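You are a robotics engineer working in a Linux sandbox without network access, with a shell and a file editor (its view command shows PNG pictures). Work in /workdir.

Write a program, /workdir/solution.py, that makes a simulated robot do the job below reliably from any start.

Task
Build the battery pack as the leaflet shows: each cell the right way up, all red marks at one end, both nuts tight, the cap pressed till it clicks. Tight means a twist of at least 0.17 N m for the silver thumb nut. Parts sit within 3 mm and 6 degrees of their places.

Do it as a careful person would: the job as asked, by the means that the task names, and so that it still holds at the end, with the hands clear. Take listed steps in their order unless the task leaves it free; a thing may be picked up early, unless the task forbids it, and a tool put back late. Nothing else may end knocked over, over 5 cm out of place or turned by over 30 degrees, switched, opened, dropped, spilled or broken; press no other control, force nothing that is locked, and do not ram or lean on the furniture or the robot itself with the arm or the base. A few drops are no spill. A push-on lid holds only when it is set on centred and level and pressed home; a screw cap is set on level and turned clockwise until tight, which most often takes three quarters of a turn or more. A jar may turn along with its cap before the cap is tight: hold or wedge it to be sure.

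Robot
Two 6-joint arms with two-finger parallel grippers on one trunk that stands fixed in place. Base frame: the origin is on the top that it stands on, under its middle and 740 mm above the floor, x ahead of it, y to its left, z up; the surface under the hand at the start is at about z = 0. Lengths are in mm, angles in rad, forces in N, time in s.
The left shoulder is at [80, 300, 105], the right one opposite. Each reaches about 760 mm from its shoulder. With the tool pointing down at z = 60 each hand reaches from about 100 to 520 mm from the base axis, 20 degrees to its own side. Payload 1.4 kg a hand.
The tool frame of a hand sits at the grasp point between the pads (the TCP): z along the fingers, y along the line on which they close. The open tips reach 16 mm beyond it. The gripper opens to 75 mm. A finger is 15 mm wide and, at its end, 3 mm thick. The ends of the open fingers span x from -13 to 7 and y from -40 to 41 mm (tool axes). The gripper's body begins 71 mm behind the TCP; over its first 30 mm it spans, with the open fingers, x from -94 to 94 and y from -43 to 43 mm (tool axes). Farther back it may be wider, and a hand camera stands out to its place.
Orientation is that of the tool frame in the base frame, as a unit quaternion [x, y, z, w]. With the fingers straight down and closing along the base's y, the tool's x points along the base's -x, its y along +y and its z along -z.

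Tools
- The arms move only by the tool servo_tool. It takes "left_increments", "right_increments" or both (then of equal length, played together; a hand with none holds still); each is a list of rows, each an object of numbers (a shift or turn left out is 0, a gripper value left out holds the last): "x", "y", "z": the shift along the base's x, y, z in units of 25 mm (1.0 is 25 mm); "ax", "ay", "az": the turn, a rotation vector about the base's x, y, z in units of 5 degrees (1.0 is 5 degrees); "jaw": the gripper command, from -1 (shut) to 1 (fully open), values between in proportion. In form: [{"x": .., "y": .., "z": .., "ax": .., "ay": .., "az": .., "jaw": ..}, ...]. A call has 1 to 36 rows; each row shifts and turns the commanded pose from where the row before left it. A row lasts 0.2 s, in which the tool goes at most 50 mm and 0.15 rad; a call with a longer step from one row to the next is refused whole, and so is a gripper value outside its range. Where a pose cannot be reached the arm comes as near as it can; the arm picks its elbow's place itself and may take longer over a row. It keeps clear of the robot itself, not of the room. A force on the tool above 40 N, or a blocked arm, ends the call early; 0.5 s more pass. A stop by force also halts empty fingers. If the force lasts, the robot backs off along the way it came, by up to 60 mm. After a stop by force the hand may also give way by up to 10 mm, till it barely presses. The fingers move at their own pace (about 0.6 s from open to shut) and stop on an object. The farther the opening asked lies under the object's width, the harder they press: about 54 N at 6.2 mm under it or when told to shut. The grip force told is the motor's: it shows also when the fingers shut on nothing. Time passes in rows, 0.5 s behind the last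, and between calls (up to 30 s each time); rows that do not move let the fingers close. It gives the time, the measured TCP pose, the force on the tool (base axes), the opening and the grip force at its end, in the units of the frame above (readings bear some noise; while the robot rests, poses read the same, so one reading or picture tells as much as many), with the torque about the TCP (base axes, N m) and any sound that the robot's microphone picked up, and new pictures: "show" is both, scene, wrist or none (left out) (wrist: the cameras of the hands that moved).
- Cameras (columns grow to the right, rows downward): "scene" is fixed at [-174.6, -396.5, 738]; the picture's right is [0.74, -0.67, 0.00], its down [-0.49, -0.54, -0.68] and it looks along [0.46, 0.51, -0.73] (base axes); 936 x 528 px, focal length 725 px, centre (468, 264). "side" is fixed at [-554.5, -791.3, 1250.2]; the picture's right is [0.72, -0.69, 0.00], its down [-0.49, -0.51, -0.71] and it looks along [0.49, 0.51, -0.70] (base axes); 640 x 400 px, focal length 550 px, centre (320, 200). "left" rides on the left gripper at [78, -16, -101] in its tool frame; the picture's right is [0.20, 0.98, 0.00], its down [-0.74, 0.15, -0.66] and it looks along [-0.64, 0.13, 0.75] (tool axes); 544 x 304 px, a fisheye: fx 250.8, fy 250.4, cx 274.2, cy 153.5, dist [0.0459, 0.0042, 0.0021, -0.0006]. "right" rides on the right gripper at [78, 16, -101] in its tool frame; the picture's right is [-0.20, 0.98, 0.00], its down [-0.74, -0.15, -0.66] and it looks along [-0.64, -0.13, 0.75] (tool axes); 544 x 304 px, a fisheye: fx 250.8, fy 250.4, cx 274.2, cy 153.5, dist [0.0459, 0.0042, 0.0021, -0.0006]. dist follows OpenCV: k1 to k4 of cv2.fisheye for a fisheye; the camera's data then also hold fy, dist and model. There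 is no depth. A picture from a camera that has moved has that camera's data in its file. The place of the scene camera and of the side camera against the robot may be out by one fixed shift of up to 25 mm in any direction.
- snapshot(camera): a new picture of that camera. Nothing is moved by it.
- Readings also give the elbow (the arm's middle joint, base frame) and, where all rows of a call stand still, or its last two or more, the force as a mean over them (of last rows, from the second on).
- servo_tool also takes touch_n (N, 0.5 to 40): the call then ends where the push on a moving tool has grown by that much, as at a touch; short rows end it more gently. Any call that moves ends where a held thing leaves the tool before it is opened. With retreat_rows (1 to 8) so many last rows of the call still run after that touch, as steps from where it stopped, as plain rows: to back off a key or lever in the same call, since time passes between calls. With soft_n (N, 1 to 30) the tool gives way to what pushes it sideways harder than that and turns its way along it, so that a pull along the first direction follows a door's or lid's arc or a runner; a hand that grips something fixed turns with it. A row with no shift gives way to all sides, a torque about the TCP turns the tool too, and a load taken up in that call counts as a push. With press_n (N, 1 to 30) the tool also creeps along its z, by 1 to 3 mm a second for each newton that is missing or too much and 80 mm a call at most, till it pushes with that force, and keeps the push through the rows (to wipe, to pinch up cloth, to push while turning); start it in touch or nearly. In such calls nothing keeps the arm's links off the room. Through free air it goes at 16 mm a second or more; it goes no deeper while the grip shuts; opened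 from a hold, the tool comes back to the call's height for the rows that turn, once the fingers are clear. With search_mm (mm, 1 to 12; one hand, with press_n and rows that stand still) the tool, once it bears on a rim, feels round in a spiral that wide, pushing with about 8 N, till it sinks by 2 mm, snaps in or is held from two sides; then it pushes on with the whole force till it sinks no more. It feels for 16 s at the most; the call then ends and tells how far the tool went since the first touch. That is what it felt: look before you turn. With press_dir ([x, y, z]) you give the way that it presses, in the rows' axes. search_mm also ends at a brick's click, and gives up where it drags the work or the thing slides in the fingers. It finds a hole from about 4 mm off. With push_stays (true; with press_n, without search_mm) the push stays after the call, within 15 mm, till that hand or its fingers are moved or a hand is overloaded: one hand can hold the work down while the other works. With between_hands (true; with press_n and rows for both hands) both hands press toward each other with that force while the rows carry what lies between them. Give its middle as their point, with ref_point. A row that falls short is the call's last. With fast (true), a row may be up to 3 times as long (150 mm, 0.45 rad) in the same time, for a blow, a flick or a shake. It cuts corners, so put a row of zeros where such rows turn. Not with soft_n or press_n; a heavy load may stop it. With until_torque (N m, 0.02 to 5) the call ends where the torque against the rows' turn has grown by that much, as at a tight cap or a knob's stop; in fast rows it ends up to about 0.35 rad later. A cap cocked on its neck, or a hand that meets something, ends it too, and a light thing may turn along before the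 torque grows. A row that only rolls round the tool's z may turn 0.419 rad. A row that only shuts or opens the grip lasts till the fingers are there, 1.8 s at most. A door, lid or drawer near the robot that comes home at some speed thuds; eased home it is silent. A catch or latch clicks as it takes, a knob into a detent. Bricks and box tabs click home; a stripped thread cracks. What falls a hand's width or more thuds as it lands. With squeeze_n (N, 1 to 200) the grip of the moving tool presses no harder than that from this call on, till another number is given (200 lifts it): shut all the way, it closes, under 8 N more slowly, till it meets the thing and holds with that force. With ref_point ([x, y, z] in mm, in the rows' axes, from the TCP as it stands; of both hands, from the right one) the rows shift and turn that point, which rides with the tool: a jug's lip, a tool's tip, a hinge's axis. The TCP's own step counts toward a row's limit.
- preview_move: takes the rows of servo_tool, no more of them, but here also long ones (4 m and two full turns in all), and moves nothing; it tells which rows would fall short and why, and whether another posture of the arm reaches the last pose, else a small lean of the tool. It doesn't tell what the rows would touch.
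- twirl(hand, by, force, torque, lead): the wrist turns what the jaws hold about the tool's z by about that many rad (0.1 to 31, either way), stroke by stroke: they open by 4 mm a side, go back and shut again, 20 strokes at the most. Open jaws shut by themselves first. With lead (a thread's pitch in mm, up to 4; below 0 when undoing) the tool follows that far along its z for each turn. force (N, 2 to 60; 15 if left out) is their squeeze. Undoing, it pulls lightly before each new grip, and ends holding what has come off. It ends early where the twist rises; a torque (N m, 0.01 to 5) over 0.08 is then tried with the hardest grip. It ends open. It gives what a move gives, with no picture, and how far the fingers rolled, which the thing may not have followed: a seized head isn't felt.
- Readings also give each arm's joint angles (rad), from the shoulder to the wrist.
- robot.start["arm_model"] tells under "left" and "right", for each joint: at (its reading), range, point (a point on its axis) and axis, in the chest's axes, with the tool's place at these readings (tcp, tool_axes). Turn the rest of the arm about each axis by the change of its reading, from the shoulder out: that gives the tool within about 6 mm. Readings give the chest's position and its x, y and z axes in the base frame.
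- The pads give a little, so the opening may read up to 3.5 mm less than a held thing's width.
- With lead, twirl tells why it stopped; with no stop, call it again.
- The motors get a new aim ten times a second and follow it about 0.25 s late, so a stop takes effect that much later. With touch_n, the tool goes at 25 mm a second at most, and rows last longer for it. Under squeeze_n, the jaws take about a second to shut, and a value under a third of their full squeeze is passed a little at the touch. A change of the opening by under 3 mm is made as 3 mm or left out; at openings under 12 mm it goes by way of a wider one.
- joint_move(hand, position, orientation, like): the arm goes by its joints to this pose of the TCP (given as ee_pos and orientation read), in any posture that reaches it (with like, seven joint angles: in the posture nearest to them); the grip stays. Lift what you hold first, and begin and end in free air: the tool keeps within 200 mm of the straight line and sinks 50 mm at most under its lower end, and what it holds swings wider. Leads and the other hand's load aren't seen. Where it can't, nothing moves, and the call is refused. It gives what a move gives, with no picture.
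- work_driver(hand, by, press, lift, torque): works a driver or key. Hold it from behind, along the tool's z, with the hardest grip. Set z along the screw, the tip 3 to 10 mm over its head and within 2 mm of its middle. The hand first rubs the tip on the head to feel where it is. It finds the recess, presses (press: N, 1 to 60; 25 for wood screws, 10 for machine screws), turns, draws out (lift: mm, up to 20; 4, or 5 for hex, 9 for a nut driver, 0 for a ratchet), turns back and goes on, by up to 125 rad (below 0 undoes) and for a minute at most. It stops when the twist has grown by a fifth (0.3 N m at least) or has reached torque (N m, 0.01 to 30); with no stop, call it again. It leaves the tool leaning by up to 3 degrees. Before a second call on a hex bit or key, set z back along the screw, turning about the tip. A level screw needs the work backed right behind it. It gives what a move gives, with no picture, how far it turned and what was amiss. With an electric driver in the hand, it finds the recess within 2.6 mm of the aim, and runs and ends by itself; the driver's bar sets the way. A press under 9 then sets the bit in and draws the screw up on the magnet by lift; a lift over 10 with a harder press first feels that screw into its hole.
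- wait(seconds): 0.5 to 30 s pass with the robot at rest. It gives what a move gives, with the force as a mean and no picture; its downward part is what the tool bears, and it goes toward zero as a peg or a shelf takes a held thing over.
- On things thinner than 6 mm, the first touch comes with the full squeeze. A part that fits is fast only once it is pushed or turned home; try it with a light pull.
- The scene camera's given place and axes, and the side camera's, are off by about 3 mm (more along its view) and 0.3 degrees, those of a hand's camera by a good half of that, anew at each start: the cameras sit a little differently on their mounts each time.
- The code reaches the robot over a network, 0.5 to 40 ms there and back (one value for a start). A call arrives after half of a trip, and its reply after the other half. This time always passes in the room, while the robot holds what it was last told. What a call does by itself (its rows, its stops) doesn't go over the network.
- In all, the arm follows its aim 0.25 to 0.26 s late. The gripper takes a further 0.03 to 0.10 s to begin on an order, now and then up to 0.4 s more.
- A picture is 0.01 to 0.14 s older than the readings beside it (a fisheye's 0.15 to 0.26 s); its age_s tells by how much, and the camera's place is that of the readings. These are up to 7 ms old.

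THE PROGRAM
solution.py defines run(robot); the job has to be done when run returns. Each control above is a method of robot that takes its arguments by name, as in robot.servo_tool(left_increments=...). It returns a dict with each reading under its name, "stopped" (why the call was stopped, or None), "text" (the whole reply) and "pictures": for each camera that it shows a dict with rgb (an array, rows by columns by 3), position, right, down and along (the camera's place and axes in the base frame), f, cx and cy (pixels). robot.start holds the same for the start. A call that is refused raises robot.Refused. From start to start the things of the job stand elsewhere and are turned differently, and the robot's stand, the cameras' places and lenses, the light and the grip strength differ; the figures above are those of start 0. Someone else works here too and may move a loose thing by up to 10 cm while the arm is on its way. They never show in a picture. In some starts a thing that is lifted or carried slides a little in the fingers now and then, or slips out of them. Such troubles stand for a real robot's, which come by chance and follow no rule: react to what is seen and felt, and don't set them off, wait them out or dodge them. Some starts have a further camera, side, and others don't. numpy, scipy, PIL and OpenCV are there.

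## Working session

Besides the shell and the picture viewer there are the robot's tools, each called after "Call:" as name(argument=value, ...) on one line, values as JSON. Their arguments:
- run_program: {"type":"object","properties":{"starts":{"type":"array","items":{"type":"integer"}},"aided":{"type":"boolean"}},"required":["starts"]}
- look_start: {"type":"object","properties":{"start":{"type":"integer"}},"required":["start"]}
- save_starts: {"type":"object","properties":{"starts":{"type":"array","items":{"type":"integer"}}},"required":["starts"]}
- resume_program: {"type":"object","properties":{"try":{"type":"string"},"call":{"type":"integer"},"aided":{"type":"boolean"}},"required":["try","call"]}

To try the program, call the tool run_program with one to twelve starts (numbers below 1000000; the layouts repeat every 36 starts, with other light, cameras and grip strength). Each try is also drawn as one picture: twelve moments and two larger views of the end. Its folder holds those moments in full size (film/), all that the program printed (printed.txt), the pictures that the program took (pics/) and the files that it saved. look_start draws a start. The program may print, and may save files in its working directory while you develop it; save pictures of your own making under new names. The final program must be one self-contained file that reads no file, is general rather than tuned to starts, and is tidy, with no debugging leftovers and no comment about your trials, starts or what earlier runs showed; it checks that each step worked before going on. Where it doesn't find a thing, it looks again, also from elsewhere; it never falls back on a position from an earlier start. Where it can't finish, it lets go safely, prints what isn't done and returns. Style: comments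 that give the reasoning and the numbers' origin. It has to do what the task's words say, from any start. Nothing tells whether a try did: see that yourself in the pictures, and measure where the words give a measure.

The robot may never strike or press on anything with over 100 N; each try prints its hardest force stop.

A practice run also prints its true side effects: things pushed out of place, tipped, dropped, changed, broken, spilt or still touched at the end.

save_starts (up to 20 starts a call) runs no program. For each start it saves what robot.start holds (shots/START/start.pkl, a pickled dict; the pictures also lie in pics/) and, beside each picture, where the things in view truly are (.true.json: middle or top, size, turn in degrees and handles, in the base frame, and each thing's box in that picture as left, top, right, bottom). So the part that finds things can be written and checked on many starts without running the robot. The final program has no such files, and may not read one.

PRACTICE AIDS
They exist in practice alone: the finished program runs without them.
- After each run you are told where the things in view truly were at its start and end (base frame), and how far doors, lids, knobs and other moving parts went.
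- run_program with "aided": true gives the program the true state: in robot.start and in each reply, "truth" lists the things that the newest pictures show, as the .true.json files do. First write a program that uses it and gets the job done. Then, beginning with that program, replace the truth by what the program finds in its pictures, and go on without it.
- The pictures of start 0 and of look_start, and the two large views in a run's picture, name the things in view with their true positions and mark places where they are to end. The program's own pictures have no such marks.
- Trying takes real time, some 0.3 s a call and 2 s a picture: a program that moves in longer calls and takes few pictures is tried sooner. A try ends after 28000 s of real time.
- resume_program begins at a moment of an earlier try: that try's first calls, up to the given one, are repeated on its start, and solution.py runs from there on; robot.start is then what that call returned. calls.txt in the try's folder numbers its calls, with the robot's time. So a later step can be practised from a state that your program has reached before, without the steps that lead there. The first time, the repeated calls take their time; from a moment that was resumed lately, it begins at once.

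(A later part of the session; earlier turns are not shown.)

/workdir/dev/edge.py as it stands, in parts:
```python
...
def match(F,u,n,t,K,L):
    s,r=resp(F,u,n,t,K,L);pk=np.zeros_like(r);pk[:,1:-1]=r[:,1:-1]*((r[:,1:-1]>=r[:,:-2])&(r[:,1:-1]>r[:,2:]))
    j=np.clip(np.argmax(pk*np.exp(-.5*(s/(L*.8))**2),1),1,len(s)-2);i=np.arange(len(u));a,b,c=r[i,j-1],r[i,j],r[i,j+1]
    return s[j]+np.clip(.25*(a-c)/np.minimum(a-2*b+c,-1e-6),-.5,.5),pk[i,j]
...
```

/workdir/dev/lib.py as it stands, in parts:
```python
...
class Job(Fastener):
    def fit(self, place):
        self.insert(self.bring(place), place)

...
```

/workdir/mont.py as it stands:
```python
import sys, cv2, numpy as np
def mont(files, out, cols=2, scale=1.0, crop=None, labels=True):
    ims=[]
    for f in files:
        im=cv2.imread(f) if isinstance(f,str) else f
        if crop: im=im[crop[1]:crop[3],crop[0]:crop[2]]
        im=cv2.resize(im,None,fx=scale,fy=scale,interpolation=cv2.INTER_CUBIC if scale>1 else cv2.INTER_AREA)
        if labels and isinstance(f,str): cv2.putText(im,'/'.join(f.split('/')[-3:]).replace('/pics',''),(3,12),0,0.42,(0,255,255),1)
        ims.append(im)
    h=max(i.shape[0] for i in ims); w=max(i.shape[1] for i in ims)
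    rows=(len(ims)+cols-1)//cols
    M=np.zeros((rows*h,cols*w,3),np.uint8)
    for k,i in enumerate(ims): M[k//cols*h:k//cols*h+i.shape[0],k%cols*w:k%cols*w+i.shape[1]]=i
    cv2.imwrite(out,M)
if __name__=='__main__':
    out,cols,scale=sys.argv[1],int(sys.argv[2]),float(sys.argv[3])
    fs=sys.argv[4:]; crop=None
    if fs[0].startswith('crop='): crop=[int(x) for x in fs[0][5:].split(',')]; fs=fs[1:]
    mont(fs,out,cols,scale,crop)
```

```bash
cd /workdir && cat src/40_fit.py src/45_belief.py
```

```text
# ------------------------------------------------------ fitting to pictures

STEP = 0.5          # px between the samples of a profile across an edge
RACK = cuboid((-50, 50), (-50, 50), (0, 18))        # hides the foot of a standing cell or panel
GREY_IDS = [COLOUR_NAMES.index(name) for name in ("any", "dark", "pale")]


class Trace:
    """A shape's visible edges in one view, each with the picture's edges that lie across it."""

    def __init__(self, view, shape, M, blockers):
        eye = view.camera[:3, 3]
        s = shape.facing(carry(inv(M), eye))
        self.view, self.possible = view, len(s)
        at = carry(M, s[:, :3])
        keep = view.inside(view.project(at)) & (carry(inv(view.camera), at)[:, 2] > 10)
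        s, at = s[keep], at[keep]
        at = at + 2 * unit(eye - at)
        self.s = s[~hidden(eye, at, view.robot, 1.5) & ~hidden(eye, at, blockers, 0.3)]

    def lay(self, M):
        """Pixel, inward normal and the change across the edge for a twist of the part."""
        at, local = self.s[:, :3], inv(self.view.camera) @ M
        self.uv = self.view.pixels(carry(local, at))
        moves = np.stack([self.view.pixels(carry(local, at + 0.01 * e)) - self.uv for e in np.eye(3)], -1) / 0.01
        self.tangent = unit(np.einsum("nij,nj->ni", moves, self.s[:, 3:6]))
        normal = self.tangent[:, ::-1] * (-1, 1)
        across = np.einsum("ni,nij->nj", normal, moves)
        sign = np.sign((across * self.s[:, 6:9]).sum(1))[:, None]
        self.normal, across = normal * sign, across * sign
        self.J = np.c_[across, np.cross(at, across)]

    def scan(self, reach):
        """Offsets across each edge, and there the merit and exact place of any edge in the picture."""
        offsets = np.arange(-reach - 2, reach + 2.01, STEP)
        uv = self.uv[:, None] + offsets[:, None] * self.normal[:, None]
        light = sum(sample(self.view.linear(), uv + t * self.tangent[:, None]) for t in (-1, 0, 1)) / 3

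        def part(a, k):
            return a[:, 4 + k:a.shape[1] - 4 + k]

        slope = np.linalg.norm(part(light, 2) + part(light, 1) - part(light, -1) - part(light, -2), axis=2)
        contrast = part(light, 3) ** 0.4545 - part(light, -3) ** 0.4545
        merit = ramp(np.linalg.norm(contrast, axis=2), 0.06, 0.22)
        lighter = self.s[:, 17:18]
        merit *= (lighter == 0) | (lighter * contrast[..., 2] > 0)
        inner, outer = self.s[:, 15].astype(int), self.s[:, 16].astype(int)
        for k in set(inner) | set(outer):
            rows = (inner == k) | (outer == k)
            grade = sample(self.view.colour(COLOUR_NAMES[k]), uv[rows])
            within, without = part(grade, 4), part(grade, -4)
            own, beyond = (inner[rows] == k)[:, None], (outer[rows] == k)[:, None]
            # A coloured face must end at its outline; of a grey one that cannot be told.
            ends = own & (outer[rows] == 0)[:, None] & (k not in GREY_IDS)
            merit[rows] *= (np.where(own, np.minimum(1, 1.5 * within), 1)
                            * np.where(beyond, np.minimum(1, 0.2 + 1.5 * without), 1)
                            * np.where(ends, 1 - 0.8 * without, 1))
        before, after = np.roll(slope, 1, 1), np.roll(slope, -1, 1)
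        peak = (slope >= before) & (slope > after)
        peak[:, [0, -1]] = False
        exact = offsets[4:-4] + STEP * np.clip(0.5 * (before - after) / (before - 2 * slope + after - 1e-9), -1, 1)
        return merit * peak, exact


class Fit:
    """A part's pose as pictures show it, near a guess whose twist has the covariance `prior`."""

    def __init__(self, views, shape, guess, prior, blockers=(), blur=1.0):
        self.pose, self.information = guess, np.zeros((6, 6))
        self.quality = self.count = self.shown = 0
        if shape in (SHAPES["cell"], SHAPES["panel"]) and tilt(guess) < 0.5:
            blockers = list(blockers) + [(shift(*guess[:2, 3]), RACK)]
        self.traces = [t for t in (Trace(v, shape, guess, blockers) for v in views) if len(t.s) >= 6]
        if not self.traces:
            return
        spread = prior
        for _ in range(2):
            spread = self.search(spread, guess, prior)
        self.traces = [t for t in (Trace(v, shape, self.pose, blockers) for v in views) if len(t.s) >= 6]
        for width in (1.5, 0.9) if self.traces else ():
            self.polish(guess, prior, width * blur)

    def lay(self):
        for trace in self.traces:
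            trace.lay(self.pose)
        return np.concatenate([trace.J for trace in self.traces])

    def search(self, spread, guess, prior):
        """Draws twists at random, keeps those that put the most edges on edges, and narrows in."""
        J = self.lay()
        reach = int(np.clip(3 * np.sqrt(np.mean((J @ spread * J).sum(1))), 4, 26))
        peaks = np.concatenate([t.scan(reach)[0] for t in self.traces]).astype(np.float32)
        rows = RNG.permutation(len(J))[:260]
        J, peaks, start = J[rows], peaks[rows], log(inv(guess) @ self.pose)
        mean, cov, penalty = np.zeros(6), spread, np.linalg.inv(prior)
        for _ in range(5):
            width = max(0.8, 0.3 * np.sqrt(np.mean((J @ cov * J).sum(1))))
            soft = cv2.GaussianBlur(peaks, (0, 0), width / STEP, sigmaY=0.01) * (width / STEP * 2.5)
            soft = np.pad(np.minimum(soft, 1), ((0, 0), (1, 1)))
            twists = mean + RNG.standard_normal((500, 6)) @ np.linalg.cholesky(cov + 1e-12 * np.eye(6)).T
            twists[0] = mean
            index = np.clip(np.rint((twists @ J.T + reach) / STEP).astype(int) + 1, 0, soft.shape[1] - 1)
            total = twists + start
            score = soft[np.arange(len(J)), index].mean(1) - 0.004 * (total @ penalty * total).sum(1)
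            best = twists[np.argsort(-score)[:25]]
            mean, cov = best[:12].mean(0), 0.8 * np.cov(best.T) + 0.2 * cov
        self.pose = self.pose @ exp(mean)
        return 0.85 * cov + 0.15 * spread

    def polish(self, guess, prior, width):
        J = self.lay()
        merit, exact = (np.concatenate(a) for a in zip(*(t.scan(4) for t in self.traces)))
        pick = np.arange(len(J)), (merit * np.exp(-0.5 * (exact / (1.5 * width)) ** 2)).argmax(1)
        merit, offset = merit[pick], exact[pick]
        start, twist, penalty = log(inv(guess) @ self.pose), np.zeros(6), np.linalg.inv(prior)
        for _ in range(5):
            miss = offset - J @ twist
            weight = merit / (1 + (2 * miss / width) ** 2)
            # Neighbouring samples err alike, so each counts as if it were good to a pixel only.
            self.information = (J.T * weight) @ J
            twist = np.linalg.solve(self.information + penalty, (J.T * weight) @ offset - penalty @ start)
        self.pose = self.pose @ exp(twist)
        self.offset, self.weight = offset - J @ twist, weight
        self.count, self.shown = len(J), len(J) / sum(t.possible for t in self.traces)
        self.quality = float(np.mean(merit * (np.abs(self.offset) < 1.2 * width)))
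# ------------------------------------------------------------------ belief
# The joints are read at the motors. A link truly stands off its reading by a constant, by a sag
# under its load and by a wobble that changes as the arm moves. One Kalman filter holds these, the
# cameras' mounts and all parts, so that every picture betters all that it bears on.

WOBBLE = np.array([0.12, 0.12, 0.12, 0.15, 0.15, 0.15]) * DEG
ARM_BLOCKS = {"offset": np.full(6, 2 * DEG), "sag": np.array([0.01, 0.15, 0.2, 0.5, 0.5, 0.5]) * DEG,
              "wobble": WOBBLE, "mount": np.sqrt(np.diag(spread(1.5, 1.5, 1.5, 0.2, 0.2, 0.2))),
              "illusion": np.full(6, 0.01)}       # what all fits of a held part are out by alike


def fit_floor(shape, eye):
    """What a fit is out by however good it is. Light and blur make a part look some 0.2 mm larger or smaller,
    which puts a small one well off along the line of sight."""
    size = shape.solids[0].radius
    depth = np.r_[0.2 / size * eye, 0, 0, 0]
    return spread(0.12, 0.12, 0.2, 0.1 + 10 / size, 0.1 + 10 / size, 0.1) + np.outer(depth, depth)


class Thing:
    """A part. Its pose is given in its parent: the room (None), a hand, or the case."""

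    def __init__(self, kind, M, slot):
        self.kind, self.pose, self.slot = kind, M, slot
        self.parent = self.place = None

    @property
    def shape(self):
        return SHAPES[self.kind]


class Belief:
    def __init__(self, start):
        self.mounts = {hand: camera_mount(start, hand) for hand in HANDS}
        self.joints = {hand: read_joints(start, hand) for hand in HANDS}
        sigmas = np.tile(np.concatenate(list(ARM_BLOCKS.values())), 2)
        self.arms, self.cov = np.zeros(len(sigmas)), np.diag(sigmas ** 2)
        self.things, self.white = [], {}

    @staticmethod
    def block(hand, name):
        first = 6 * (len(ARM_BLOCKS) * HANDS.index(hand) + list(ARM_BLOCKS).index(name))
        return slice(first, first + 6)

    def error(self, hand, q):
        offset, sag, wobble = (self.arms[self.block(hand, name)] for name in ("offset", "sag", "wobble"))
        return offset + sag * gravity_torques(q, hand) + wobble

    def true_joints(self, hand, q=None):
        q = self.joints[hand] if q is None else q
        return q + self.error(hand, q)

    def mount(self, hand):
        return self.mounts[hand] @ exp(self.arms[self.block(hand, "mount")])

    def where(self, what):
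        """The true pose of the room, a hand's tool or a thing."""
        if what is None:
            return np.eye(4)
        return fk(self.true_joints(what), what) if what in HANDS else self.where(what.parent) @ what.pose

    def jacobian(self, what):
        """Its twist, in its own axes, for each unknown."""
        J = np.zeros((6, len(self.cov)))
        if what in HANDS:
            twists = joint_twists(self.true_joints(what), what)
            J[:, self.block(what, "offset")] = J[:, self.block(what, "wobble")] = twists
            J[:, self.block(what, "sag")] = twists * gravity_torques(self.joints[what], what)
        elif what is not None:
            J = adjoint(inv(what.pose)) @ self.jacobian(what.parent)
            J[:, what.slot] = np.eye(6)
        return J

    def camera_jacobian(self, hand):
        J = adjoint(inv(self.mount(hand))) @ self.jacobian(hand)
        J[:, self.block(hand, "mount")] = np.eye(6)
        return J

    def aim(self, view):
        """Tells a view where its camera and the robot stood."""
        joints = {hand: self.true_joints(hand, view.joints[hand]) for hand in HANDS}
        view.camera = fk(joints[view.hand], view.hand) @ self.mount(view.hand)
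        view.robot = [body for hand in HANDS
                      for body in arm_solids(joints[hand], hand, view.widths[hand], hand != view.hand)]
        view.white, view.unhidden = self.white.get(view.hand), None

    def follow(self, joints):
        """The arms have moved: each joint's wobble is forgotten over some degrees of its travel."""
        for hand in HANDS:
            travel = np.abs(joints[hand] - self.joints[hand])
            keep, rows = np.exp(-(travel + 0.3 * travel.max()) / (12 * DEG)), self.block(hand, "wobble")
            self.arms[rows] *= keep
            self.cov[rows] *= keep[:, None]
            self.cov[:, rows] *= keep
            self.cov[rows, rows] += np.diag((1 - keep ** 2) * WOBBLE ** 2)
        self.joints = dict(joints)

    def add(self, kind, M, cov):
        n = len(self.cov)
        self.cov = np.pad(self.cov, (0, 6))
        self.things.append(Thing(kind, M, slice(n, n + 6)))
        self.reset(self.things[-1], None, M, cov)
        return self.things[-1]

    def forget(self, thing):
        """A loose part has to be found anew. The case is kept, as the pack is sought near where it was."""
        if thing.kind != "case":
            self.things.remove(thing)

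    def reset(self, thing, parent, M, cov):
        thing.parent, thing.pose = parent, M
        self.cov[thing.slot] = self.cov[:, thing.slot] = 0
        self.cov[thing.slot, thing.slot] = cov

    def shake(self, thing, cov):
        self.cov[thing.slot, thing.slot] += cov

    def hand_to(self, thing, parent, cov):
        """Gives a thing another parent where it stands."""
        M = inv(self.where(parent)) @ self.where(thing)
        F = np.eye(len(self.cov))
        F[thing.slot] = self.jacobian(thing) - adjoint(inv(M)) @ self.jacobian(parent)
        self.cov = F @ self.cov @ F.T
        thing.parent, thing.pose = parent, M
        self.shake(thing, cov)

    def grasp(self, thing, hand, cov):
        self.hand_to(thing, hand, cov)
        rows = self.block(hand, "illusion")
        self.arms[rows] = self.cov[rows] = self.cov[:, rows] = 0
        self.cov[rows, rows] = fit_floor(thing.shape, (inv(thing.pose) @ self.mount(hand))[:3, 3])

    def correct(self, step):
        self.arms = self.arms + step[:len(self.arms)]
        for thing in self.things:
            thing.pose = thing.pose @ exp(step[thing.slot])

    def learn(self, J, miss, sigmas):
        """Takes in that J times the unknowns' change is `miss`, give or take the sigmas."""
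        gain = self.cov @ J.T @ np.linalg.inv(J @ self.cov @ J.T + np.diag(np.square(sigmas)))
        self.cov = self.cov - gain @ J @ self.cov
        self.cov = (self.cov + self.cov.T) / 2
        self.correct(gain @ miss)

    def rest(self, thing, z, sigma_z, sigma_tilt):
        """Takes in that a thing stands upright with its origin at this height."""
        M = self.where(thing)
        J = np.kron(np.eye(2), M[:3, :3]) @ self.jacobian(thing)
        self.learn(J[2:5], np.r_[z - M[2, 3], np.cross(M[:3, 2] * np.sign(M[2, 2]), EZ)[:2]],
                   (sigma_z, sigma_tilt * DEG, sigma_tilt * DEG))

    def touch(self, thing, under, z):
        """Takes in that a thing's origin is at this height in the axes of another."""
        M = inv(self.where(under)) @ self.where(thing)
        J = self.jacobian(thing) - adjoint(inv(M)) @ self.jacobian(under)
        self.learn(M[2:3, :3] @ J[:3], [z - M[2, 3]], [0.25])

    def family(self, parent):
        """The things that move with a hand or a thing, that thing included."""
        return [t for t in self.things if parent in (t, t.parent, getattr(t.parent, "parent", t))]

    def bodies(self, but=()):
        return [(self.where(t), solid) for t in self.things if t not in but for solid in t.shape.solids]

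    def observe(self, view, thing, need=0.45, mover=None, slacks=()):
        """Fits a thing in a view taken as the arms now stand, and takes the fit in if it is good. It, or the
        `mover` that it rides on, may have shifted unseen by one of the slacks; such a fit must be much better."""
        self.aim(view)
        M, slot, blockers = self.where(thing), (mover or thing).slot, self.bodies(but=[thing])
        J = self.jacobian(thing) - adjoint(inv(M) @ view.camera) @ self.camera_jacobian(view.hand)
        floor = fit_floor(thing.shape, carry(inv(M), view.camera[:3, 3]))
        if thing.parent == view.hand:
            rows = self.block(view.hand, "illusion")
            M, J[:, rows], floor = M @ exp(self.arms[rows]), np.eye(6), 0.1 * floor
        merit, fit, cov = -1, None, None
        for k, slack in enumerate([0, *slacks]):
            if merit + 0.1 * k < 0.85:
                wider = self.cov.copy()
                wider[slot, slot] += slack
                other = Fit([view], thing.shape, M, J @ wider @ J.T + floor, blockers)
                worth = other.quality * (ramp(other.count, 10, 34) if k else 1) - 0.1 * k       # few edges fit anywhere
                if worth > merit:
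                    merit, fit, cov = worth, other, wider
        fit.good = (fit.quality + merit) / 2 >= need and fit.count >= 14
        if fit.good:
            prior = J @ cov @ J.T + floor
            gain = cov @ J.T @ np.linalg.inv(prior)
            cov = cov - gain @ (prior - np.linalg.inv(np.linalg.inv(prior) + fit.information)) @ gain.T
            self.cov = (cov + cov.T) / 2
            self.correct(gain @ log(inv(M) @ fit.pose))
        return fit
```

```bash
cd /workdir && cat src/50_survey.py; cat dev/dry.py dev/why.py dev/off.py dev/map.py
```

```text
# ------------------------------------------------------------------ survey

# The table as far as the arms reach it, in maps of 2 mm cells; a row is one x.
CELL = 2.0
MAP_X, MAP_Y = np.arange(-40, 680, CELL), np.arange(-720, 800, CELL)
MAP_XY = grid(MAP_X, MAP_Y).reshape(len(MAP_X), len(MAP_Y), 2)
IN_REACH = np.any([np.linalg.norm(MAP_XY - arm_base(hand)[:2], axis=-1) < 620 for hand in HANDS], 0)


def map_window(view, reach=400):
    x, y = view.camera[:2, 3]
    return (slice(*np.searchsorted(MAP_X, (x - reach, x + reach))),
            slice(*np.searchsorted(MAP_Y, (y - reach, y + reach))))


def fill(image, points, value):
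    """Paints the ground under some points into a map."""
    cells = (points[:, :2] - MAP_XY[0, 0])[:, ::-1] / CELL
    cv2.fillConvexPoly(image, cv2.convexHull(np.rint(cells).astype(np.int32)), value)


def map_pixels(view, z):
    """The window of the map that a view covers, its pixels at height z, and how well each is seen."""
    window = map_window(view)
    xy = MAP_XY[window]
    points = np.concatenate([xy, np.full(xy.shape[:2] + (1,), z)], -1)
    uv = view.project(points)
    steep = unit(view.camera[:3, 3] - points)[..., 2]
    return window, uv, (sample(view.free(), uv) > 0.99) * view.inside(uv) * ramp(steep, 0.6, 1) ** 2


def matched_rays(views):
    """Pairs of sight lines to the same speck, found in the pictures laid flat on the table."""
    sift, found = cv2.SIFT_create(500, contrastThreshold=0.03), []
    for view in views:
        window, uv, seen = map_pixels(view, 10)
        flat = sample(cv2.cvtColor(view.rgb, cv2.COLOR_RGB2GRAY), uv)
        mask = cv2.erode((seen > 0).astype(np.uint8), np.ones((9, 9)))
        # Laid flat, all pictures are turned alike, so the specks need no angle.
        keys = [cv2.KeyPoint(*k, 0, 1, o) for *k, o in sorted({(*k.pt, k.size, k.octave)
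                                                               for k in sift.detect(flat, mask)})]
        keys, codes = sift.compute(flat, keys)
        if keys:
            at = np.array([k.pt for k in keys])[:, ::-1] * CELL + MAP_XY[window][0, 0]
            found.append((view, at, unit(codes), view.rays(view.project(np.c_[at, np.full(len(at), 10)]))))
    pairs = []
    for (a, at_a, code_a, rays_a), (b, at_b, code_b, rays_b) in itertools.combinations(found, 2):
        likeness = code_a @ code_b.T * (np.linalg.norm(at_a[:, None] - at_b, axis=2) < 70)
        best, ranked = likeness.argmax(1), np.sort(likeness, 1)
        good = (ranked[:, -1] > 0.88) & (likeness.argmax(0)[best] == np.arange(len(best)))
        good &= 1 - ranked[:, -1] < 0.6 * (1 - ranked[:, -2])
        pairs += [(views.index(a), views.index(b), rays_a[i], rays_b[best[i]]) for i in np.nonzero(good)[0]]
    return [np.array(column) for column in zip(*pairs)]


def calibrate(views, belief):
    """Finds the arms' errors, and each view's own, that make matched sight lines meet."""
    ia, ib, rays_a, rays_b = matched_rays(views)

    def misses(a, b, slack):
        ea, eb = a[ia, :3, 3], b[ib, :3, 3]
        ra, rb = np.einsum("nij,nj->ni", a[ia, :3, :3], rays_a), np.einsum("nij,nj->ni", b[ib, :3, :3], rays_b)
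        # Most specks are some 8 mm high. Another height only shifts the two along one line.
        gap = (ea + ra * (8 - ea[:, 2:]) / ra[:, 2:] - eb - rb * (8 - eb[:, 2:]) / rb[:, 2:])[:, :2]
        drift = ra[:, :2] / ra[:, 2:] - rb[:, :2] / rb[:, 2:]
        along = unit(drift)
        return np.r_[(gap[:, 0] * along[:, 1] - gap[:, 1] * along[:, 0]) / slack,
                     (gap * along).sum(1) / (slack + 10 * np.linalg.norm(drift, axis=1))]

    n, start = len(belief.arms), belief.arms.copy()
    prior = np.diag(np.r_[np.zeros(n), np.tile(1 / WOBBLE ** 2, len(views))])
    prior[:n, :n] = np.linalg.inv(belief.cov[:n, :n])
    x = np.zeros(len(prior))
    for slack in (16, 12, 9, 6, 4, 3, 2, 1.5, 1.5, 1.5, 1.5, 1.5):
        chain = np.zeros((len(views), 6, len(x)))
        for i, view in enumerate(views):
            own, wobble = slice(n + 6 * i, n + 6 * i + 6), belief.block(view.hand, "wobble")
            belief.arms = start + x[:n]
            belief.arms[wobble] = x[own]
            belief.joints = dict(view.joints)
            belief.aim(view)
            chain[i, :, :n] = belief.camera_jacobian(view.hand)[:, :n]
            chain[i, :, own], chain[i, :, wobble] = chain[i, :, wobble], 0
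        cameras = np.array([view.camera for view in views])
        miss, J = misses(cameras, cameras, slack), 0
        for k in range(6):
            moved = cameras @ exp(1e-5 * np.eye(6)[k])
            J = (J + (misses(moved, cameras, slack) - miss)[:, None] / 1e-5 * chain[np.tile(ia, 2), k]
                 + (misses(cameras, moved, slack) - miss)[:, None] / 1e-5 * chain[np.tile(ib, 2), k])
        weight = 1 / (1 + miss ** 2) ** 2
        information = (J.T * weight) @ J + prior
        x -= np.linalg.solve(information, (J.T * weight) @ miss + prior @ x)
    # One speck is in many pairs, so the result is less sure than their number says.
    belief.cov[:n, :n] = np.linalg.inv(0.1 * information + 0.9 * prior)[:n, :n]
    belief.arms = start + x[:n]


class Mosaics:
    """Colour grades of all survey pictures, laid on level planes and averaged."""

    def __init__(self, views):
        self.views, self.maps = views, {}

    def __call__(self, colour, z):
        if (colour, z) not in self.maps:
            names = list({colour} | {clue[0] for *_, clues in LOOKS for clue in clues if clue[1] == z})
            *totals, weight = np.zeros((len(names) + 1,) + MAP_XY.shape[:2], np.float32)
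            for view in self.views:
                window, uv, seen = map_pixels(view, z)
                seen *= 0.15 if view.dazzled() else 1
                weight[window] += seen
                for total, name in zip(totals, names):
                    total[window] += seen * sample(view.colour(name), uv)
            self.maps.update({(name, z): total / (weight + 1e-4) for total, name in zip(totals, names)})
        return self.maps[colour, z]


def boxes(*spans):
    return lambda x, y: np.any([(x0 <= x) & (x <= x1) & (y0 <= y) & (y <= y1) for x0, x1, y0, y1 in spans], 0)


def discs(r, *centres):
    return lambda x, y: np.any([np.hypot(x - cx, y - cy) <= r for cx, cy in centres or [(0, 0)]], 0)


def without(a, b):
    return lambda x, y: a(x, y) & ~b(x, y)


def border(half_x, half_y, gap=3, width=5):
    a, b = half_x + gap, half_y + gap
    return without(boxes((-a - width, a + width, -b - width, b + width)), boxes((-a, a, -b, b)))


MARKS = boxes((-68, -52, 13, 24), (-68, -52, -24, -13))
BETWEEN_MARKS = boxes((-68, -52, -8, 8), (-46, -36, -26, 26))
SLAB = without(boxes((-68, 68, -27, 27)), MARKS)
HOLES = discs(7, *CELL_HOLES)
WEB = without(SLAB, discs(11, *CELL_HOLES))
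PLATE_ENDS = boxes((-6, 6, 7, 16), (-6, 6, -16, -7))
ALONE = ("table", 12, border(10, 22, 6), boxes((-10, 10, -22, 22)), 0.7)
LYING = turn(y=np.pi / 2)

# How a part shows from above: its kind, its pose, the turn after which it looks the same, and clues.
# A clue is a colour, a height, where that colour is, where it is not, and the step that counts in full.
LOOKS = (
    ("case", shift(), 360, (("red", 30, MARKS, BETWEEN_MARKS, 0.6), ("dark", 30, WEB, None, 1),
                            ("light", 30, WEB, HOLES, 0.25))),
    ("cover", shift(z=6), 360, (("red", 14, MARKS, BETWEEN_MARKS, 0.6), ("dark", 14, SLAB, None, 1),
                                ("brass", 22, boxes((-20, -4, -4, 4)), SLAB, 0.6))),
    ("board", shift(z=6), 360, (("red", 8, MARKS, BETWEEN_MARKS, 0.6), ("green", 8, SLAB, border(70, 29), 0.8))),
    ("frame", shift(z=4), 180, (("light", 8, WEB, HOLES, 0.6), ("pale", 8, WEB, None, 1))),
    ("red plate", shift(), 180, (("red", 8, boxes((-8, 8, -19, 19)), border(10, 22), 0.8),)),
    ("blue plate", shift(), 180, (("blue", 8, boxes((-20, 20, -19, 19)), None, 1),)),
    ("black plate", shift(), 180, (("black", 12, boxes((-7, 7, -16, 16)), border(10, 22), 0.6),
                                   ("brass", 12, discs(4), PLATE_ENDS, 0.3), ALONE)),
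    ("black plate", shift(), 180, (("black", 12, PLATE_ENDS, None, 0.6), ("bright", 12, discs(4), PLATE_ENDS, 0.35),
                                   ("copper", 12, border(7, 16, 0, 7), PLATE_ENDS, 0.25), ALONE)),      # in a glare
    ("nut", shift(), 0, (("light", 8, without(discs(10), discs(5)), discs(2.5), 0.6),
                         ("light", 8, without(discs(10), discs(5)), without(discs(17), discs(13)), 0.5))),
    ("cap", shift(), 180, (("orange", 8, boxes((-10, 10, -6, 6)), border(10, 6), 0.8),)),
    ("cell", shift(z=36), 0, (("red", 62, discs(9), without(discs(22), discs(15)), 0.7),)),
    ("cell", shift(z=14) @ LYING, 360, (("teal", 14, boxes((-32, 19, -8, 8)), border(32, 9), 0.8),
                                        ("red", 14, boxes((21, 32, -8, 8)), None, 0.8))),
    ("panel", shift(z=6), 180, (("yellow", 46, boxes((-44, 44, -2, 2)), border(45, 9), 0.6),)),
)


def candidates(mosaics, period, clues, most, within=IN_REACH):
    """The best places and headings for a look, as (score, pose)."""
    def kernel(region, angle):
        axis = np.arange(-88, 88.1, 1.0)
        x, y = np.meshgrid(axis, axis, indexing="ij")
        c, s = np.cos(angle), np.sin(angle)
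        mask = cv2.blur(region(c * x + s * y, c * y - s * x).astype(np.float32), (3, 3))[::2, ::2]
        return mask / mask.sum()

    best, best_angle = np.zeros((2,) + MAP_XY.shape[:2], np.float32)
    for angle in np.arange(0, max(period, 1), 9) * DEG:
        score = 1
        for colour, z, inside, outside, full in clues:
            k = kernel(inside, angle) - (kernel(outside, angle) if outside else 0)
            cut = 44 - np.abs(np.array(np.nonzero(k)) - 44).max()
            k = k[cut:89 - cut, cut:89 - cut]
            score = score * np.clip(cv2.filter2D(mosaics(colour, z), -1, k) / full, 0.03, 1.2)
        best_angle[score > best] = angle
        best = np.maximum(best, score)
    best, out = best ** (1 / len(clues)) * within, []
    for _ in range(most):
        at = np.unravel_index(best.argmax(), best.shape)
        if best[at] < 0.25:
            break
        out.append((float(best[at]), shift(*MAP_XY[at]) @ turn(z=best_angle[at])))
        cv2.circle(best, (int(at[1]), int(at[0])), 9, 0, -1)
    return out


def best_views(views, M, most):
    def merit(view):
        uv = view.project(carry(M, grid((-25, 0, 25), (-25, 0, 25), (10,))))
        return (np.mean(view.inside(uv) * sample(view.free(), uv)) ** 2 * (0.5 if view.dazzled() else 1)
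                / np.linalg.norm(view.camera[:3, 3] - M[:3, 3]))
    return sorted(views, key=merit, reverse=True)[:most]


WOOD_TOP = 14       # the trays, racks and stands are about this high
COUNTS = {**dict.fromkeys(SHAPES, 1), "cell": 8, "panel": 2, "nut": 2}


def middle(kind, M):
    return carry(M, SHAPES[kind].solids[0].centre if kind != "cell" else np.zeros(3))


def detect(mosaics, wanted, fixed, doubt):
    """Kinds and poses of up to so many loose parts of each kind. `fixed` are bodies known to be there, and
    `doubt` tells how good a fit has to be for a kind at a pose."""
    fits, found, bodies = [], [], list(fixed)
    for kind, rest, period, clues in LOOKS:
        for score, M in candidates(mosaics, period, clues, wanted[kind] + 5) if wanted[kind] else ():
            slab = SHAPES[kind].solids[0].radius > 60       # these may lie aslant on other things
            prior = spread(3, 3, 5, 7, 5, 5) if slab else spread(2, 2, 3, 4, 4, 5)
            fit = Fit(best_views(mosaics.views, M, 4), SHAPES[kind], M @ rest, prior, fixed, 1.2)
            fits.append((fit.quality * np.sqrt(min(score, 1)), kind, fit.pose))
    for merit, kind, M in sorted(fits, key=lambda f: -f[0]):
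        centre = middle(kind, M)
        taken = any(solid.distance(carry(inv(B), centre)) < 1.5 for B, solid in bodies)
        if merit > doubt(kind, M) and not taken and sum(k == kind for k, *_ in found) < wanted[kind]:
            found.append((kind, M, merit))
            bodies += [(M, solid) for solid in SHAPES[kind].solids]
    return found


def terrain(views, bodies):
    """A height for each cell of the map that all else than the parts is taken to stay under."""
    table, wood, weight = np.zeros((3,) + MAP_XY.shape[:2], np.float32)
    under = np.zeros(MAP_XY.shape[:2], np.uint8)
    outlines = [carry(M, solid.corners) for M, solid in bodies]
    for corners in outlines:
        fill(under, corners, 1)
    for view in views:
        parts = np.zeros(view.rgb.shape[:2], np.uint8)
        for corners in outlines:
            uv = view.project((corners[:, None] + corners).reshape(-1, 3) / 2)
            if view.inside(uv, -20).any():
                cv2.fillConvexPoly(parts, cv2.convexHull(np.rint(uv).astype(np.int32)), 1)
        window, uv, seen = map_pixels(view, 4)
        seen = seen * (sample(cv2.dilate(parts, np.ones((7, 7))), uv) == 0) * (0.15 if view.dazzled() else 1)
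        table[window] += seen * sample(view.colour("table"), uv)
        wood[window] += seen * sample(view.colour("wood"), uv)
        weight[window] += seen
    under = cv2.dilate(under, np.ones((7, 7))) > 0
    table, wood = table / (weight + 1e-3), wood / (weight + 1e-3)
    unknown = ((table + wood < 0.5) & ~under).astype(np.uint8)
    unknown = cv2.morphologyEx(unknown, cv2.MORPH_OPEN, np.ones((3, 3)))
    # Pale paper passes for table, so a leaflet, far off and wide, is taken to fill all behind its front.
    far = cv2.morphologyEx(unknown * (MAP_XY[..., 0] > 470), cv2.MORPH_CLOSE, np.ones((5, 21)))
    front = cv2.morphologyEx(np.maximum.accumulate(far, 0), cv2.MORPH_OPEN, np.ones((1, 100)))
    unknown |= front
    # Things stand no taller than they look wide from several sides; the leaflet slopes at some 65 degrees.
    inward = cv2.distanceTransform(unknown, cv2.DIST_L2, 5) * CELL
    wooden = cv2.morphologyEx(((wood > 0.4) & ~under).astype(np.uint8), cv2.MORPH_OPEN, np.ones((2, 2)))
    return np.maximum(np.minimum(unknown * (8 + 2.4 * inward), 300), wooden * WOOD_TOP)
"""planning dry run with a perfect arm: dry.py START|RUNDIR [v]"""
import sys;sys.path[:0]=['/workdir/dev','/workdir']
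from off import *
import t3,off,os
np.set_printoptions(precision=2,suppress=True,linewidth=170)
V='v' in sys.argv
log_=[]
def note(*a):
    if V or a[0] in('site','relocate','set down','FAILED') or a[0]=='plan' and a[3]>(14 if a[1]=='cell' else 4): log_.append(' '.join(map(str,a)))
lib.note=note
class Dry(lib.Job):
    def call(s,tool,**k):
        r=s.reply=dict(s.reply);r['stopped']=None;r['text']='';r['heard']='snap'
        j=dict(s.belief.joints)
        for h in HANDS:
            rows=k.get(h+'_increments')
            if rows:
                r['t']+=(len(rows)*.2+.5)/sum(x+'_increments' in k for x in HANDS);j[h]=ik(s.aims[h],h)
                if 'jaw' in rows[0]: r[h+'_gripper_width']=(rows[0]['jaw']+1)*37.5 or s.want
        s.belief.joints=j;return r
    want=0
    def see(s,hand,*t): return [True]*len(t)
    def shut(s,hand,thing,grip): s.want=grip.width;super().shut(hand,thing,grip)
    def hold(s,hand,end): s.want=58;super().hold(hand,end)
    def screw(s,hand,nut,turns):
        s.want=23;super().screw(hand,nut,.3);nut.pose[2,3]=93;return True
    def lower(s,hand,place,z,slack=1.8): return super().lower(hand,place,z,slack) or True
    def survey(s): log_.append('SURVEY')
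def state(a):
    if not a.isdigit(): return off.load(a+'/keep/*_s1.pkl',Dry)
    lg=pickle.load(open(sorted(glob.glob(f'/workdir/runs/00[79]_start{a}/log.pkl')+glob.glob(f'/workdir/runs/010_start{a}/log.pkl'))[0],'rb'))
    class R: start=lg[0][1]
    j=Dry(R);j.belief,views=t3.load(int(a));j.look_round=lambda:views;j.reply=dict(lg[-1][1]);lib.Scene.survey(j);del j.look_round
    j.belief.joints={h:parked(h) for h in HANDS};j.aims={h:fk(parked(h),h) for h in HANDS};return j
for a in sys.argv[1:]:
    if a=='v': continue
    f=f'/workdir/cache/{a}.pkl';os.makedirs('/workdir/cache',exist_ok=True)
    if a.isdigit() and os.path.exists(f): j=Dry.__new__(Dry);j.__dict__.update(pickle.load(open(f,'rb')))
    else:
        j=state(a);j.robot=None;j.reply.pop('pictures',0);pickle.dump(j.__dict__,open(f,'wb')) if a.isdigit() else 0
    t=time.time();log_.clear();lib.print=lambda *a,**k:None;lib.TRIES=2
    M=j.belief.where(j.case);miss=[k for k,n in COUNTS.items() if sum(t.kind==k for t in j.belief.things)<n]
    for i,(w,*d) in enumerate(j.steps()[1:],1):
        n=len(log_)
        try: j.attempt(*d)
        except Stuck as e: log_.append(f'GAVE UP {w}')
        log_[n:]=[f'{i}:'+x for x in log_[n:]]
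    print('==',a,'case',M[:2,3].round(),round(heading(M)/DEG),'missing',miss,'cpu',round(time.time()-t),'sim',round(j.reply['t']));print(*log_,sep='\n' if V else '; ',flush=True)
import sys;sys.path[:0]=['/workdir/dev','/workdir']
from off import *
def why(j,hand,thing,choices,ways=None):
    b=j.belief;P=Planner(j,hand,thing);M=b.where(thing);out=[]
    for g in choices:
        picks=np.array([backed(M@g.tool,by) for by in(0,15,LIFT)]);q=ik(picks,hand)
        r=f"p{round(np.arccos(np.clip(-g.tool[2,2],-1,1))/DEG)} {g.tool[:3,3].round()} x{g.tool[0,0]:.1f} jr{joint_room(q).min():.2f} own{own_gap(picks,q,hand).min():.0f}"
        if joint_room(q).min()>0.05:
            r+=f" fits{P.fits(g)} clr{min(P.room.clearance(x,g.open) for x in q):.0f}"
            bodies=arm_solids(q[0],hand,g.open)[2:];d=np.min([s.distance(carry(inv(B),P.room.hard)) for B,s in bodies],0);r+=f" at{P.room.hard[d.argmin()].round()}"
            if ways is not None: r+=f" put{P.put_down(g,ways)[0]:.1f}"
            out.append(r)
    print(hand,len(out),'of',len(choices),*out[:12],sep='\n  ')
if __name__=='__main__':
    j=load('042_start16/keep/*_s21.pkl');print(j.turners(PLACES[-2]));why(j,j.turners(PLACES[-2])[1],j.case,HOLDS[-1])
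    j=load('042_start17/keep/*_s19.pkl');print(j.turners(PLACES[-3]));why(j,j.turners(PLACES[-3])[1],j.case,HOLDS[1])
    j=load('042_start20/keep/*_s3.pkl');why(j,'left',j.loose('panel')[0],GRIPS['panel'],j.ways(PLACES[1]))
    j=load('042_start23/keep/*_s3.pkl');why(j,'left',j.loose('panel')[0],GRIPS['panel'],j.ways(PLACES[1]))
import sys;sys.path[:0]=['/workdir/dev','/workdir']
from draw import *;from mont import mont
import lib
lib.note=lambda *a:None;lib.keep=lambda *a:None
class _U(pickle.Unpickler):
    def persistent_load(s,i): return None
    def find_class(s,m,n): return getattr(lib,n) if hasattr(lib,n) and not m.startswith(('numpy','builtins','cv2')) else super().find_class(m,n)
def load(f,cls=None):
    cls=cls or getattr(lib,'Job',None) or lib.Handler
    f=sorted(glob.glob('/workdir/runs/'+f))[-1];job=cls.__new__(cls);job.__dict__.update(_U(open(f,'rb')).load());upgrade(job);return job
_s=open('/workdir/dev/harness.py').read();exec(_s[_s.index('def upgrade'):])
lib.Arms.balks=lambda s,h,P,w:own_gap(P,ik(P,h),h).min()<3
"""map.py RUN.. : top-down plan of what the survey found"""
import sys;sys.path[:0]=['/workdir/dev','/workdir']
from off import *
from mont import mont
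def plan(j,label='',k=1):
    b=j.belief;g=j.ground
    im=np.full(g.shape+(3,),90,np.uint8);im[j.bare]=(200,200,200);im[g==WOOD_TOP]=(200,160,90);im[(g>0)&(g!=WOOD_TOP)]=(120,90,120)
    col={'case':(20,20,20),'cell':(0,150,150),'panel':(230,230,0),'frame':(255,255,255),'board':(0,150,0),'cover':(70,70,70),'red plate':(255,0,0),'blue plate':(0,0,255),'black plate':(0,0,0),'nut':(150,220,255),'cap':(255,130,0)}
    for t in sorted(b.things,key=lambda t:b.where(t)[2,3]):
        fill(im,carry(b.where(t),t.shape.corners),col[t.kind])
    for c in [(0,0)]+[arm_base(h)[:2] for h in HANDS]:
        p=(np.array(c)-MAP_XY[0,0])/CELL;cv2.circle(im,(int(p[1]),int(p[0])),25,(255,0,255),1)
    im=np.ascontiguousarray(im[:310,110:660][::-1,::-1,::-1]);cv2.putText(im,label,(3,14),0,.5,(255,255,0),1)
    return im
if __name__=='__main__':
    mont([plan(load(a if 'pkl' in a else a+'/keep/*_s1.pkl'),a) for a in sys.argv[1:]],'/workdir/v/a.png',3,1)
```

```bash
cd /workdir && grep -n "FAILED\|# pack\|STEP\|relocate\|set down" runs/042_start22/trace.txt | tail -32 | cut -c1-150; echo; for s in 12 13 14 15 16 17 18 19 20 21 22 23; do ./py - <<EOF
import pickle,glob,sys,re
sys.path[:0]=['/workdir/dev','/workdir']
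import numpy as np
tr=open('/workdir/runs/042_start$s/trace.txt').read().split('\n')
held={};out=[];step=0;last=''
for l in tr:
    if 'STEP' in l: step=l.split()[2]
    if l[:1].isdigit(): last=l
    m=re.match(r'\s+# fit(\d+) (\w) (.*) q([\d.]+) n(\d+) (\w+) d(\[.*?\]) (\[.*?\]) sd(\[.*\])',l)
    if 'slipped' in l: out.append(f'SLIP@{step}')
    if m and m[6]=='ok' and m[3]!='case':
        d=np.array(eval(m[7]));sd=np.array(eval(m[9]))
        if ('approach' in last or 'enter' in last or 'hand_over>see' in last or 'set_down' in last or 'take>see' in last) and np.abs(d/(sd+.4)).max()>3: out.append(f"{step}:{m[3]} {m[7]} q{m[4]} {last.split()[2].split('>')[-4]}")
print($s,out)
EOF
done
```

```text
915:530 t827.6 attempt>fit>bring>fetch>seek><genexpr>>put_aside>relocate>set_down>withdraw>glide n4  r[422.9, -39.2, 60.9] F[1, 0, 0] w69.1  
916:531 t828.3 attempt>fit>bring>fetch>seek><genexpr>>put_aside>relocate>set_down>see>look n1 {'show': 'wrist'} r[422.9, -39.0, 60.7] F[0, 0, -1] w69.
942:   # pack 0.94 [-0.46  0.16  0.48  0.01  0.01  0.  ]
1003:   # STEP 14 put in the blue plate at x 0, y 0 of the case
1028:   # pack 0.92 [-0.48  0.78 -0.22  0.    0.   -0.  ]
1059:   # pack 0.91 [-0.11  1.09 -0.22  0.01  0.01  0.  ]
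1090:   # pack 0.91 [-0.58  0.82 -0.23  0.01  0.01 -0.  ]
1121:   # pack 0.91 [-0.27  0.71  0.04  0.01  0.    0.  ]
1152:   # pack 0.91 [-0.68  0.97 -0.31  0.01  0.    0.  ]
1183:   # pack 0.91 [-0.33  0.46  0.45  0.    0.    0.  ]
1214:   # pack 0.91 [-0.17  0.26  0.14 -0.    0.   -0.  ]
1245:   # pack 0.92 [ 0.16  0.32  0.15  0.    0.   -0.  ]
1276:   # pack 0.89 [-0.47  0.57  0.09  0.01  0.01  0.  ]
1283:   # FAILED no blue plate could be brought
1308:   # pack 0.93 [-0.12  0.73  0.23  0.01  0.    0.  ]
1339:   # pack 0.9 [-0.49  0.09  0.37  0.    0.   -0.  ]
1370:   # pack 0.9 [ 0.15  0.21  0.41  0.   -0.   -0.  ]
1401:   # pack 0.91 [ 0.23  0.28  0.44  0.    0.   -0.  ]
1432:   # pack 0.91 [ 0.17 -0.22  0.24 -0.    0.   -0.  ]
1444:   # FAILED the blue plate is not where it was
1472:   # pack 0.9 [ 0.01  0.25  0.46 -0.    0.   -0.  ]
1484:   # FAILED the blue plate is not where it was
1512:   # pack 0.92 [-0.06  0.07  0.43 -0.    0.01  0.  ]
1543:   # pack 0.91 [-0.02  0.59 -0.14  0.    0.   -0.  ]
1574:   # pack 0.89 [ 2.    0.85 -1.54 -0.01 -0.01 -0.01]
1605:   # pack 0.76 [ 11.21   4.84 -12.97  -0.04  -0.02  -0.06]
1636:   # pack 0.4 None
1637:   # FAILED the pack is not to be seen
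1662:   # pack 0.4 None
1663:   # FAILED the pack is not to be seen
1688:   # pack 0.4 None
1689:   # FAILED the pack is not to be seen

12 ['12:frame [-0.4, -0.2, -6.5] q0.69 insert']
13 ['SLIP@17']
14 []
15 []
16 []
17 []
18 []
19 []
20 []
21 []
22 ['12:frame [-0.0, -0.0, -4.0] q0.65 insert']
23 []
```

```bash
cd /workdir && ./py dev/map.py '042_start12/keep/*_s12.pkl' 042_start16 042_start17 042_start20 042_start22 042_start23 && ls runs/042_start22 runs/042_start22/pics | head -20; ls runs/042_start22/pics | wc -l; df -h /workdir | tail -1
```

```text
runs/042_start22:
calls.txt
film
film.png
fits
keep
pics
printed.txt
solution.py
trace.txt

runs/042_start22/pics:
000_left.json
000_left.png
000_right.json
000_right.png
000_scene.json
000_scene.png
000_side.json
000_side.png
1284
/dev/vda        252G  5.6G   76G   7% /
```

View /workdir/v/a.png

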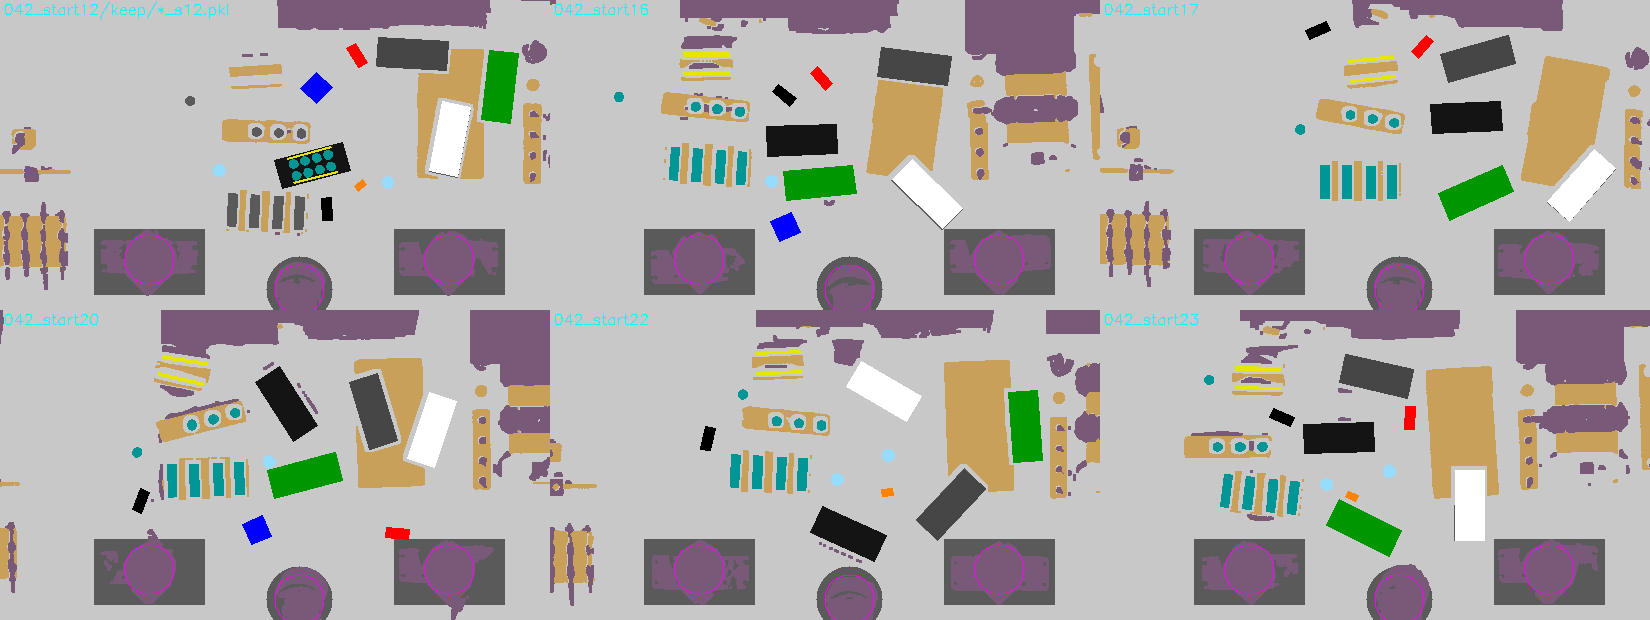

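```bash
cd /workdir && tail -12 runs/042_start12/trace.txt | cut -c1-200; sed -n '1574,1582p;1600,1612p' runs/042_start22/trace.txt | cut -c1-220; ls runs/042_start22/keep | tail -2; ls runs/042_start22/pics | tail -3; cat runs/042_start22/pics/$(ls runs/042_start22/pics | tail -2 | head -1)
```

```text
   # fit142 r cell q0.00 n0 BAD d[0.0, 0.0, 0.0] [0.0, 0.0, 0.0] sd[1.1, 1.3, 1.6]
   # fit143 r cell q0.00 n0 BAD d[0.0, 0.0, 0.0] [0.0, 0.0, 0.0] sd[1.1, 1.4, 1.6]
   # fit144 r frame q0.69 n129 ok d[-0.4, -0.2, -6.5] [-0.8, -0.9, 0.2] sd[0.4, 0.2, 0.5]
   # FAILED the frame does not go in
355 t585.8 attempt>back_off>withdraw>glide n4  r[247.8, -32.6, 167.2] F[0, -2, -2] w49.7  
356 t591.2 attempt>back_off>park>travel n23  r[260.9, -351.5, 232.9] F[1, 2, -2] w49.7  
   # FAILED no frame could be brought
   # FAILED no frame could be brought
   # FAILED no frame could be brought
   # FAILED no frame could be brought
   # FAILED no frame could be brought
   # times [45, 78, 31, 25, 26, 33, 59, 63, 32, 29, 70, 69]
   # pack 0.89 [ 2.    0.85 -1.54 -0.01 -0.01 -0.01]
   # found cover [420. -44.  -3.] 120 2 0.91
   # found cap [340. -37.  -3.] 147 1 0.85
   # found nut [400. 282.  -4.] 0 2 0.84
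   # found nut [ 459. -141.   -3.] 0 3 0.77
   # found black plate [321. 283.  -2.] 79 1 0.76
   # found board [ 346. -352.    2.] -176 8 0.58
1028 t2001.3 attempt>fit>bring>fetch>seek>survey>look_round>travel n6  l[385.8, 306.2, 218.8] F[-3, 0, -2] w0.0  
1029 t2003.2 attempt>fit>bring>fetch>seek>survey>look_round>travel n6  r[390.2, -299.5, 217.5] F[-2, 0, -3] w0.0  
1047 t2038.9 attempt>fit>bring>fetch>seek>survey>look_round>both n8  l[262.0, 514.4, 232.4] F[3, 0, 1] w0.0 r[248.6, -95.6, 229.6] F[1, 0, 1] w0.0  
1048 t2039.6 attempt>fit>bring>fetch>seek>survey>look_round>look n1 {'show': 'wrist'} l[261.9, 513.9, 232.0] F[0, 0, 0] w0.0 r[248.3, -95.2, 228.9] F[1, 0, 1] w0.0  
1049 t2041.3 attempt>fit>bring>fetch>seek>survey>look_round>both n6  l[215.1, 650.4, 239.5] F[-2, -1, -1] w0.0 r[200.0, 34.7, 233.2] F[-2, -2, -1] w0.0  
1050 t2042.1 attempt>fit>bring>fetch>seek>survey>look_round>look n1 {'show': 'wrist'} l[215.2, 650.2, 239.5] F[-2, -2, -2] w0.0 r[200.0, 34.8, 233.5] F[-1, -1, -1] w0.0  
1051 t2046.4 attempt>fit>bring>fetch>seek>survey>look_round>both n19  l[263.8, 354.2, 235.0] F[1, 0, 3] w0.0 r[263.6, -353.8, 230.4] F[0, 0, 1] w0.0  
   # pack 0.76 [ 11.21   4.84 -12.97  -0.04  -0.02  -0.06]
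   # found cover [420. -44.  -4.] 120 2 0.89
   # found cap [340. -38.  -3.] 147 1 0.86
   # found nut [400. 283.  -4.] 0 2 0.86
   # found nut [ 459. -141.   -4.] 0 3 0.77
   # found black plate [321. 284.  -3.] 79 1 0.76
   # found board [ 346. -352.    2.] -176 8 0.58
1052 t2060.6 attempt>fit>bring>fetch>seek>survey>look_round>travel n6  l[388.2, 306.0, 219.1] F[-3, 0, -2] w0.0  
0489_s13.pkl
0585_s14.pkl
998_left.png
998_right.json
998_right.png
{"position": [320.2, -36.6, 362.4], "right": [-0.3663, -0.9286, -0.0588], "down": [-0.9304, 0.3667, 0.0039], "along": [0.0179, 0.0563, -0.9983], "f": 250.8, "cx": 274.2, "cy": 153.5, "fy": 250.4, "dist": [0.0459, 0.0042, 0.0021, -0.0006], "model": "fisheye", "age_s": 0.157}
```

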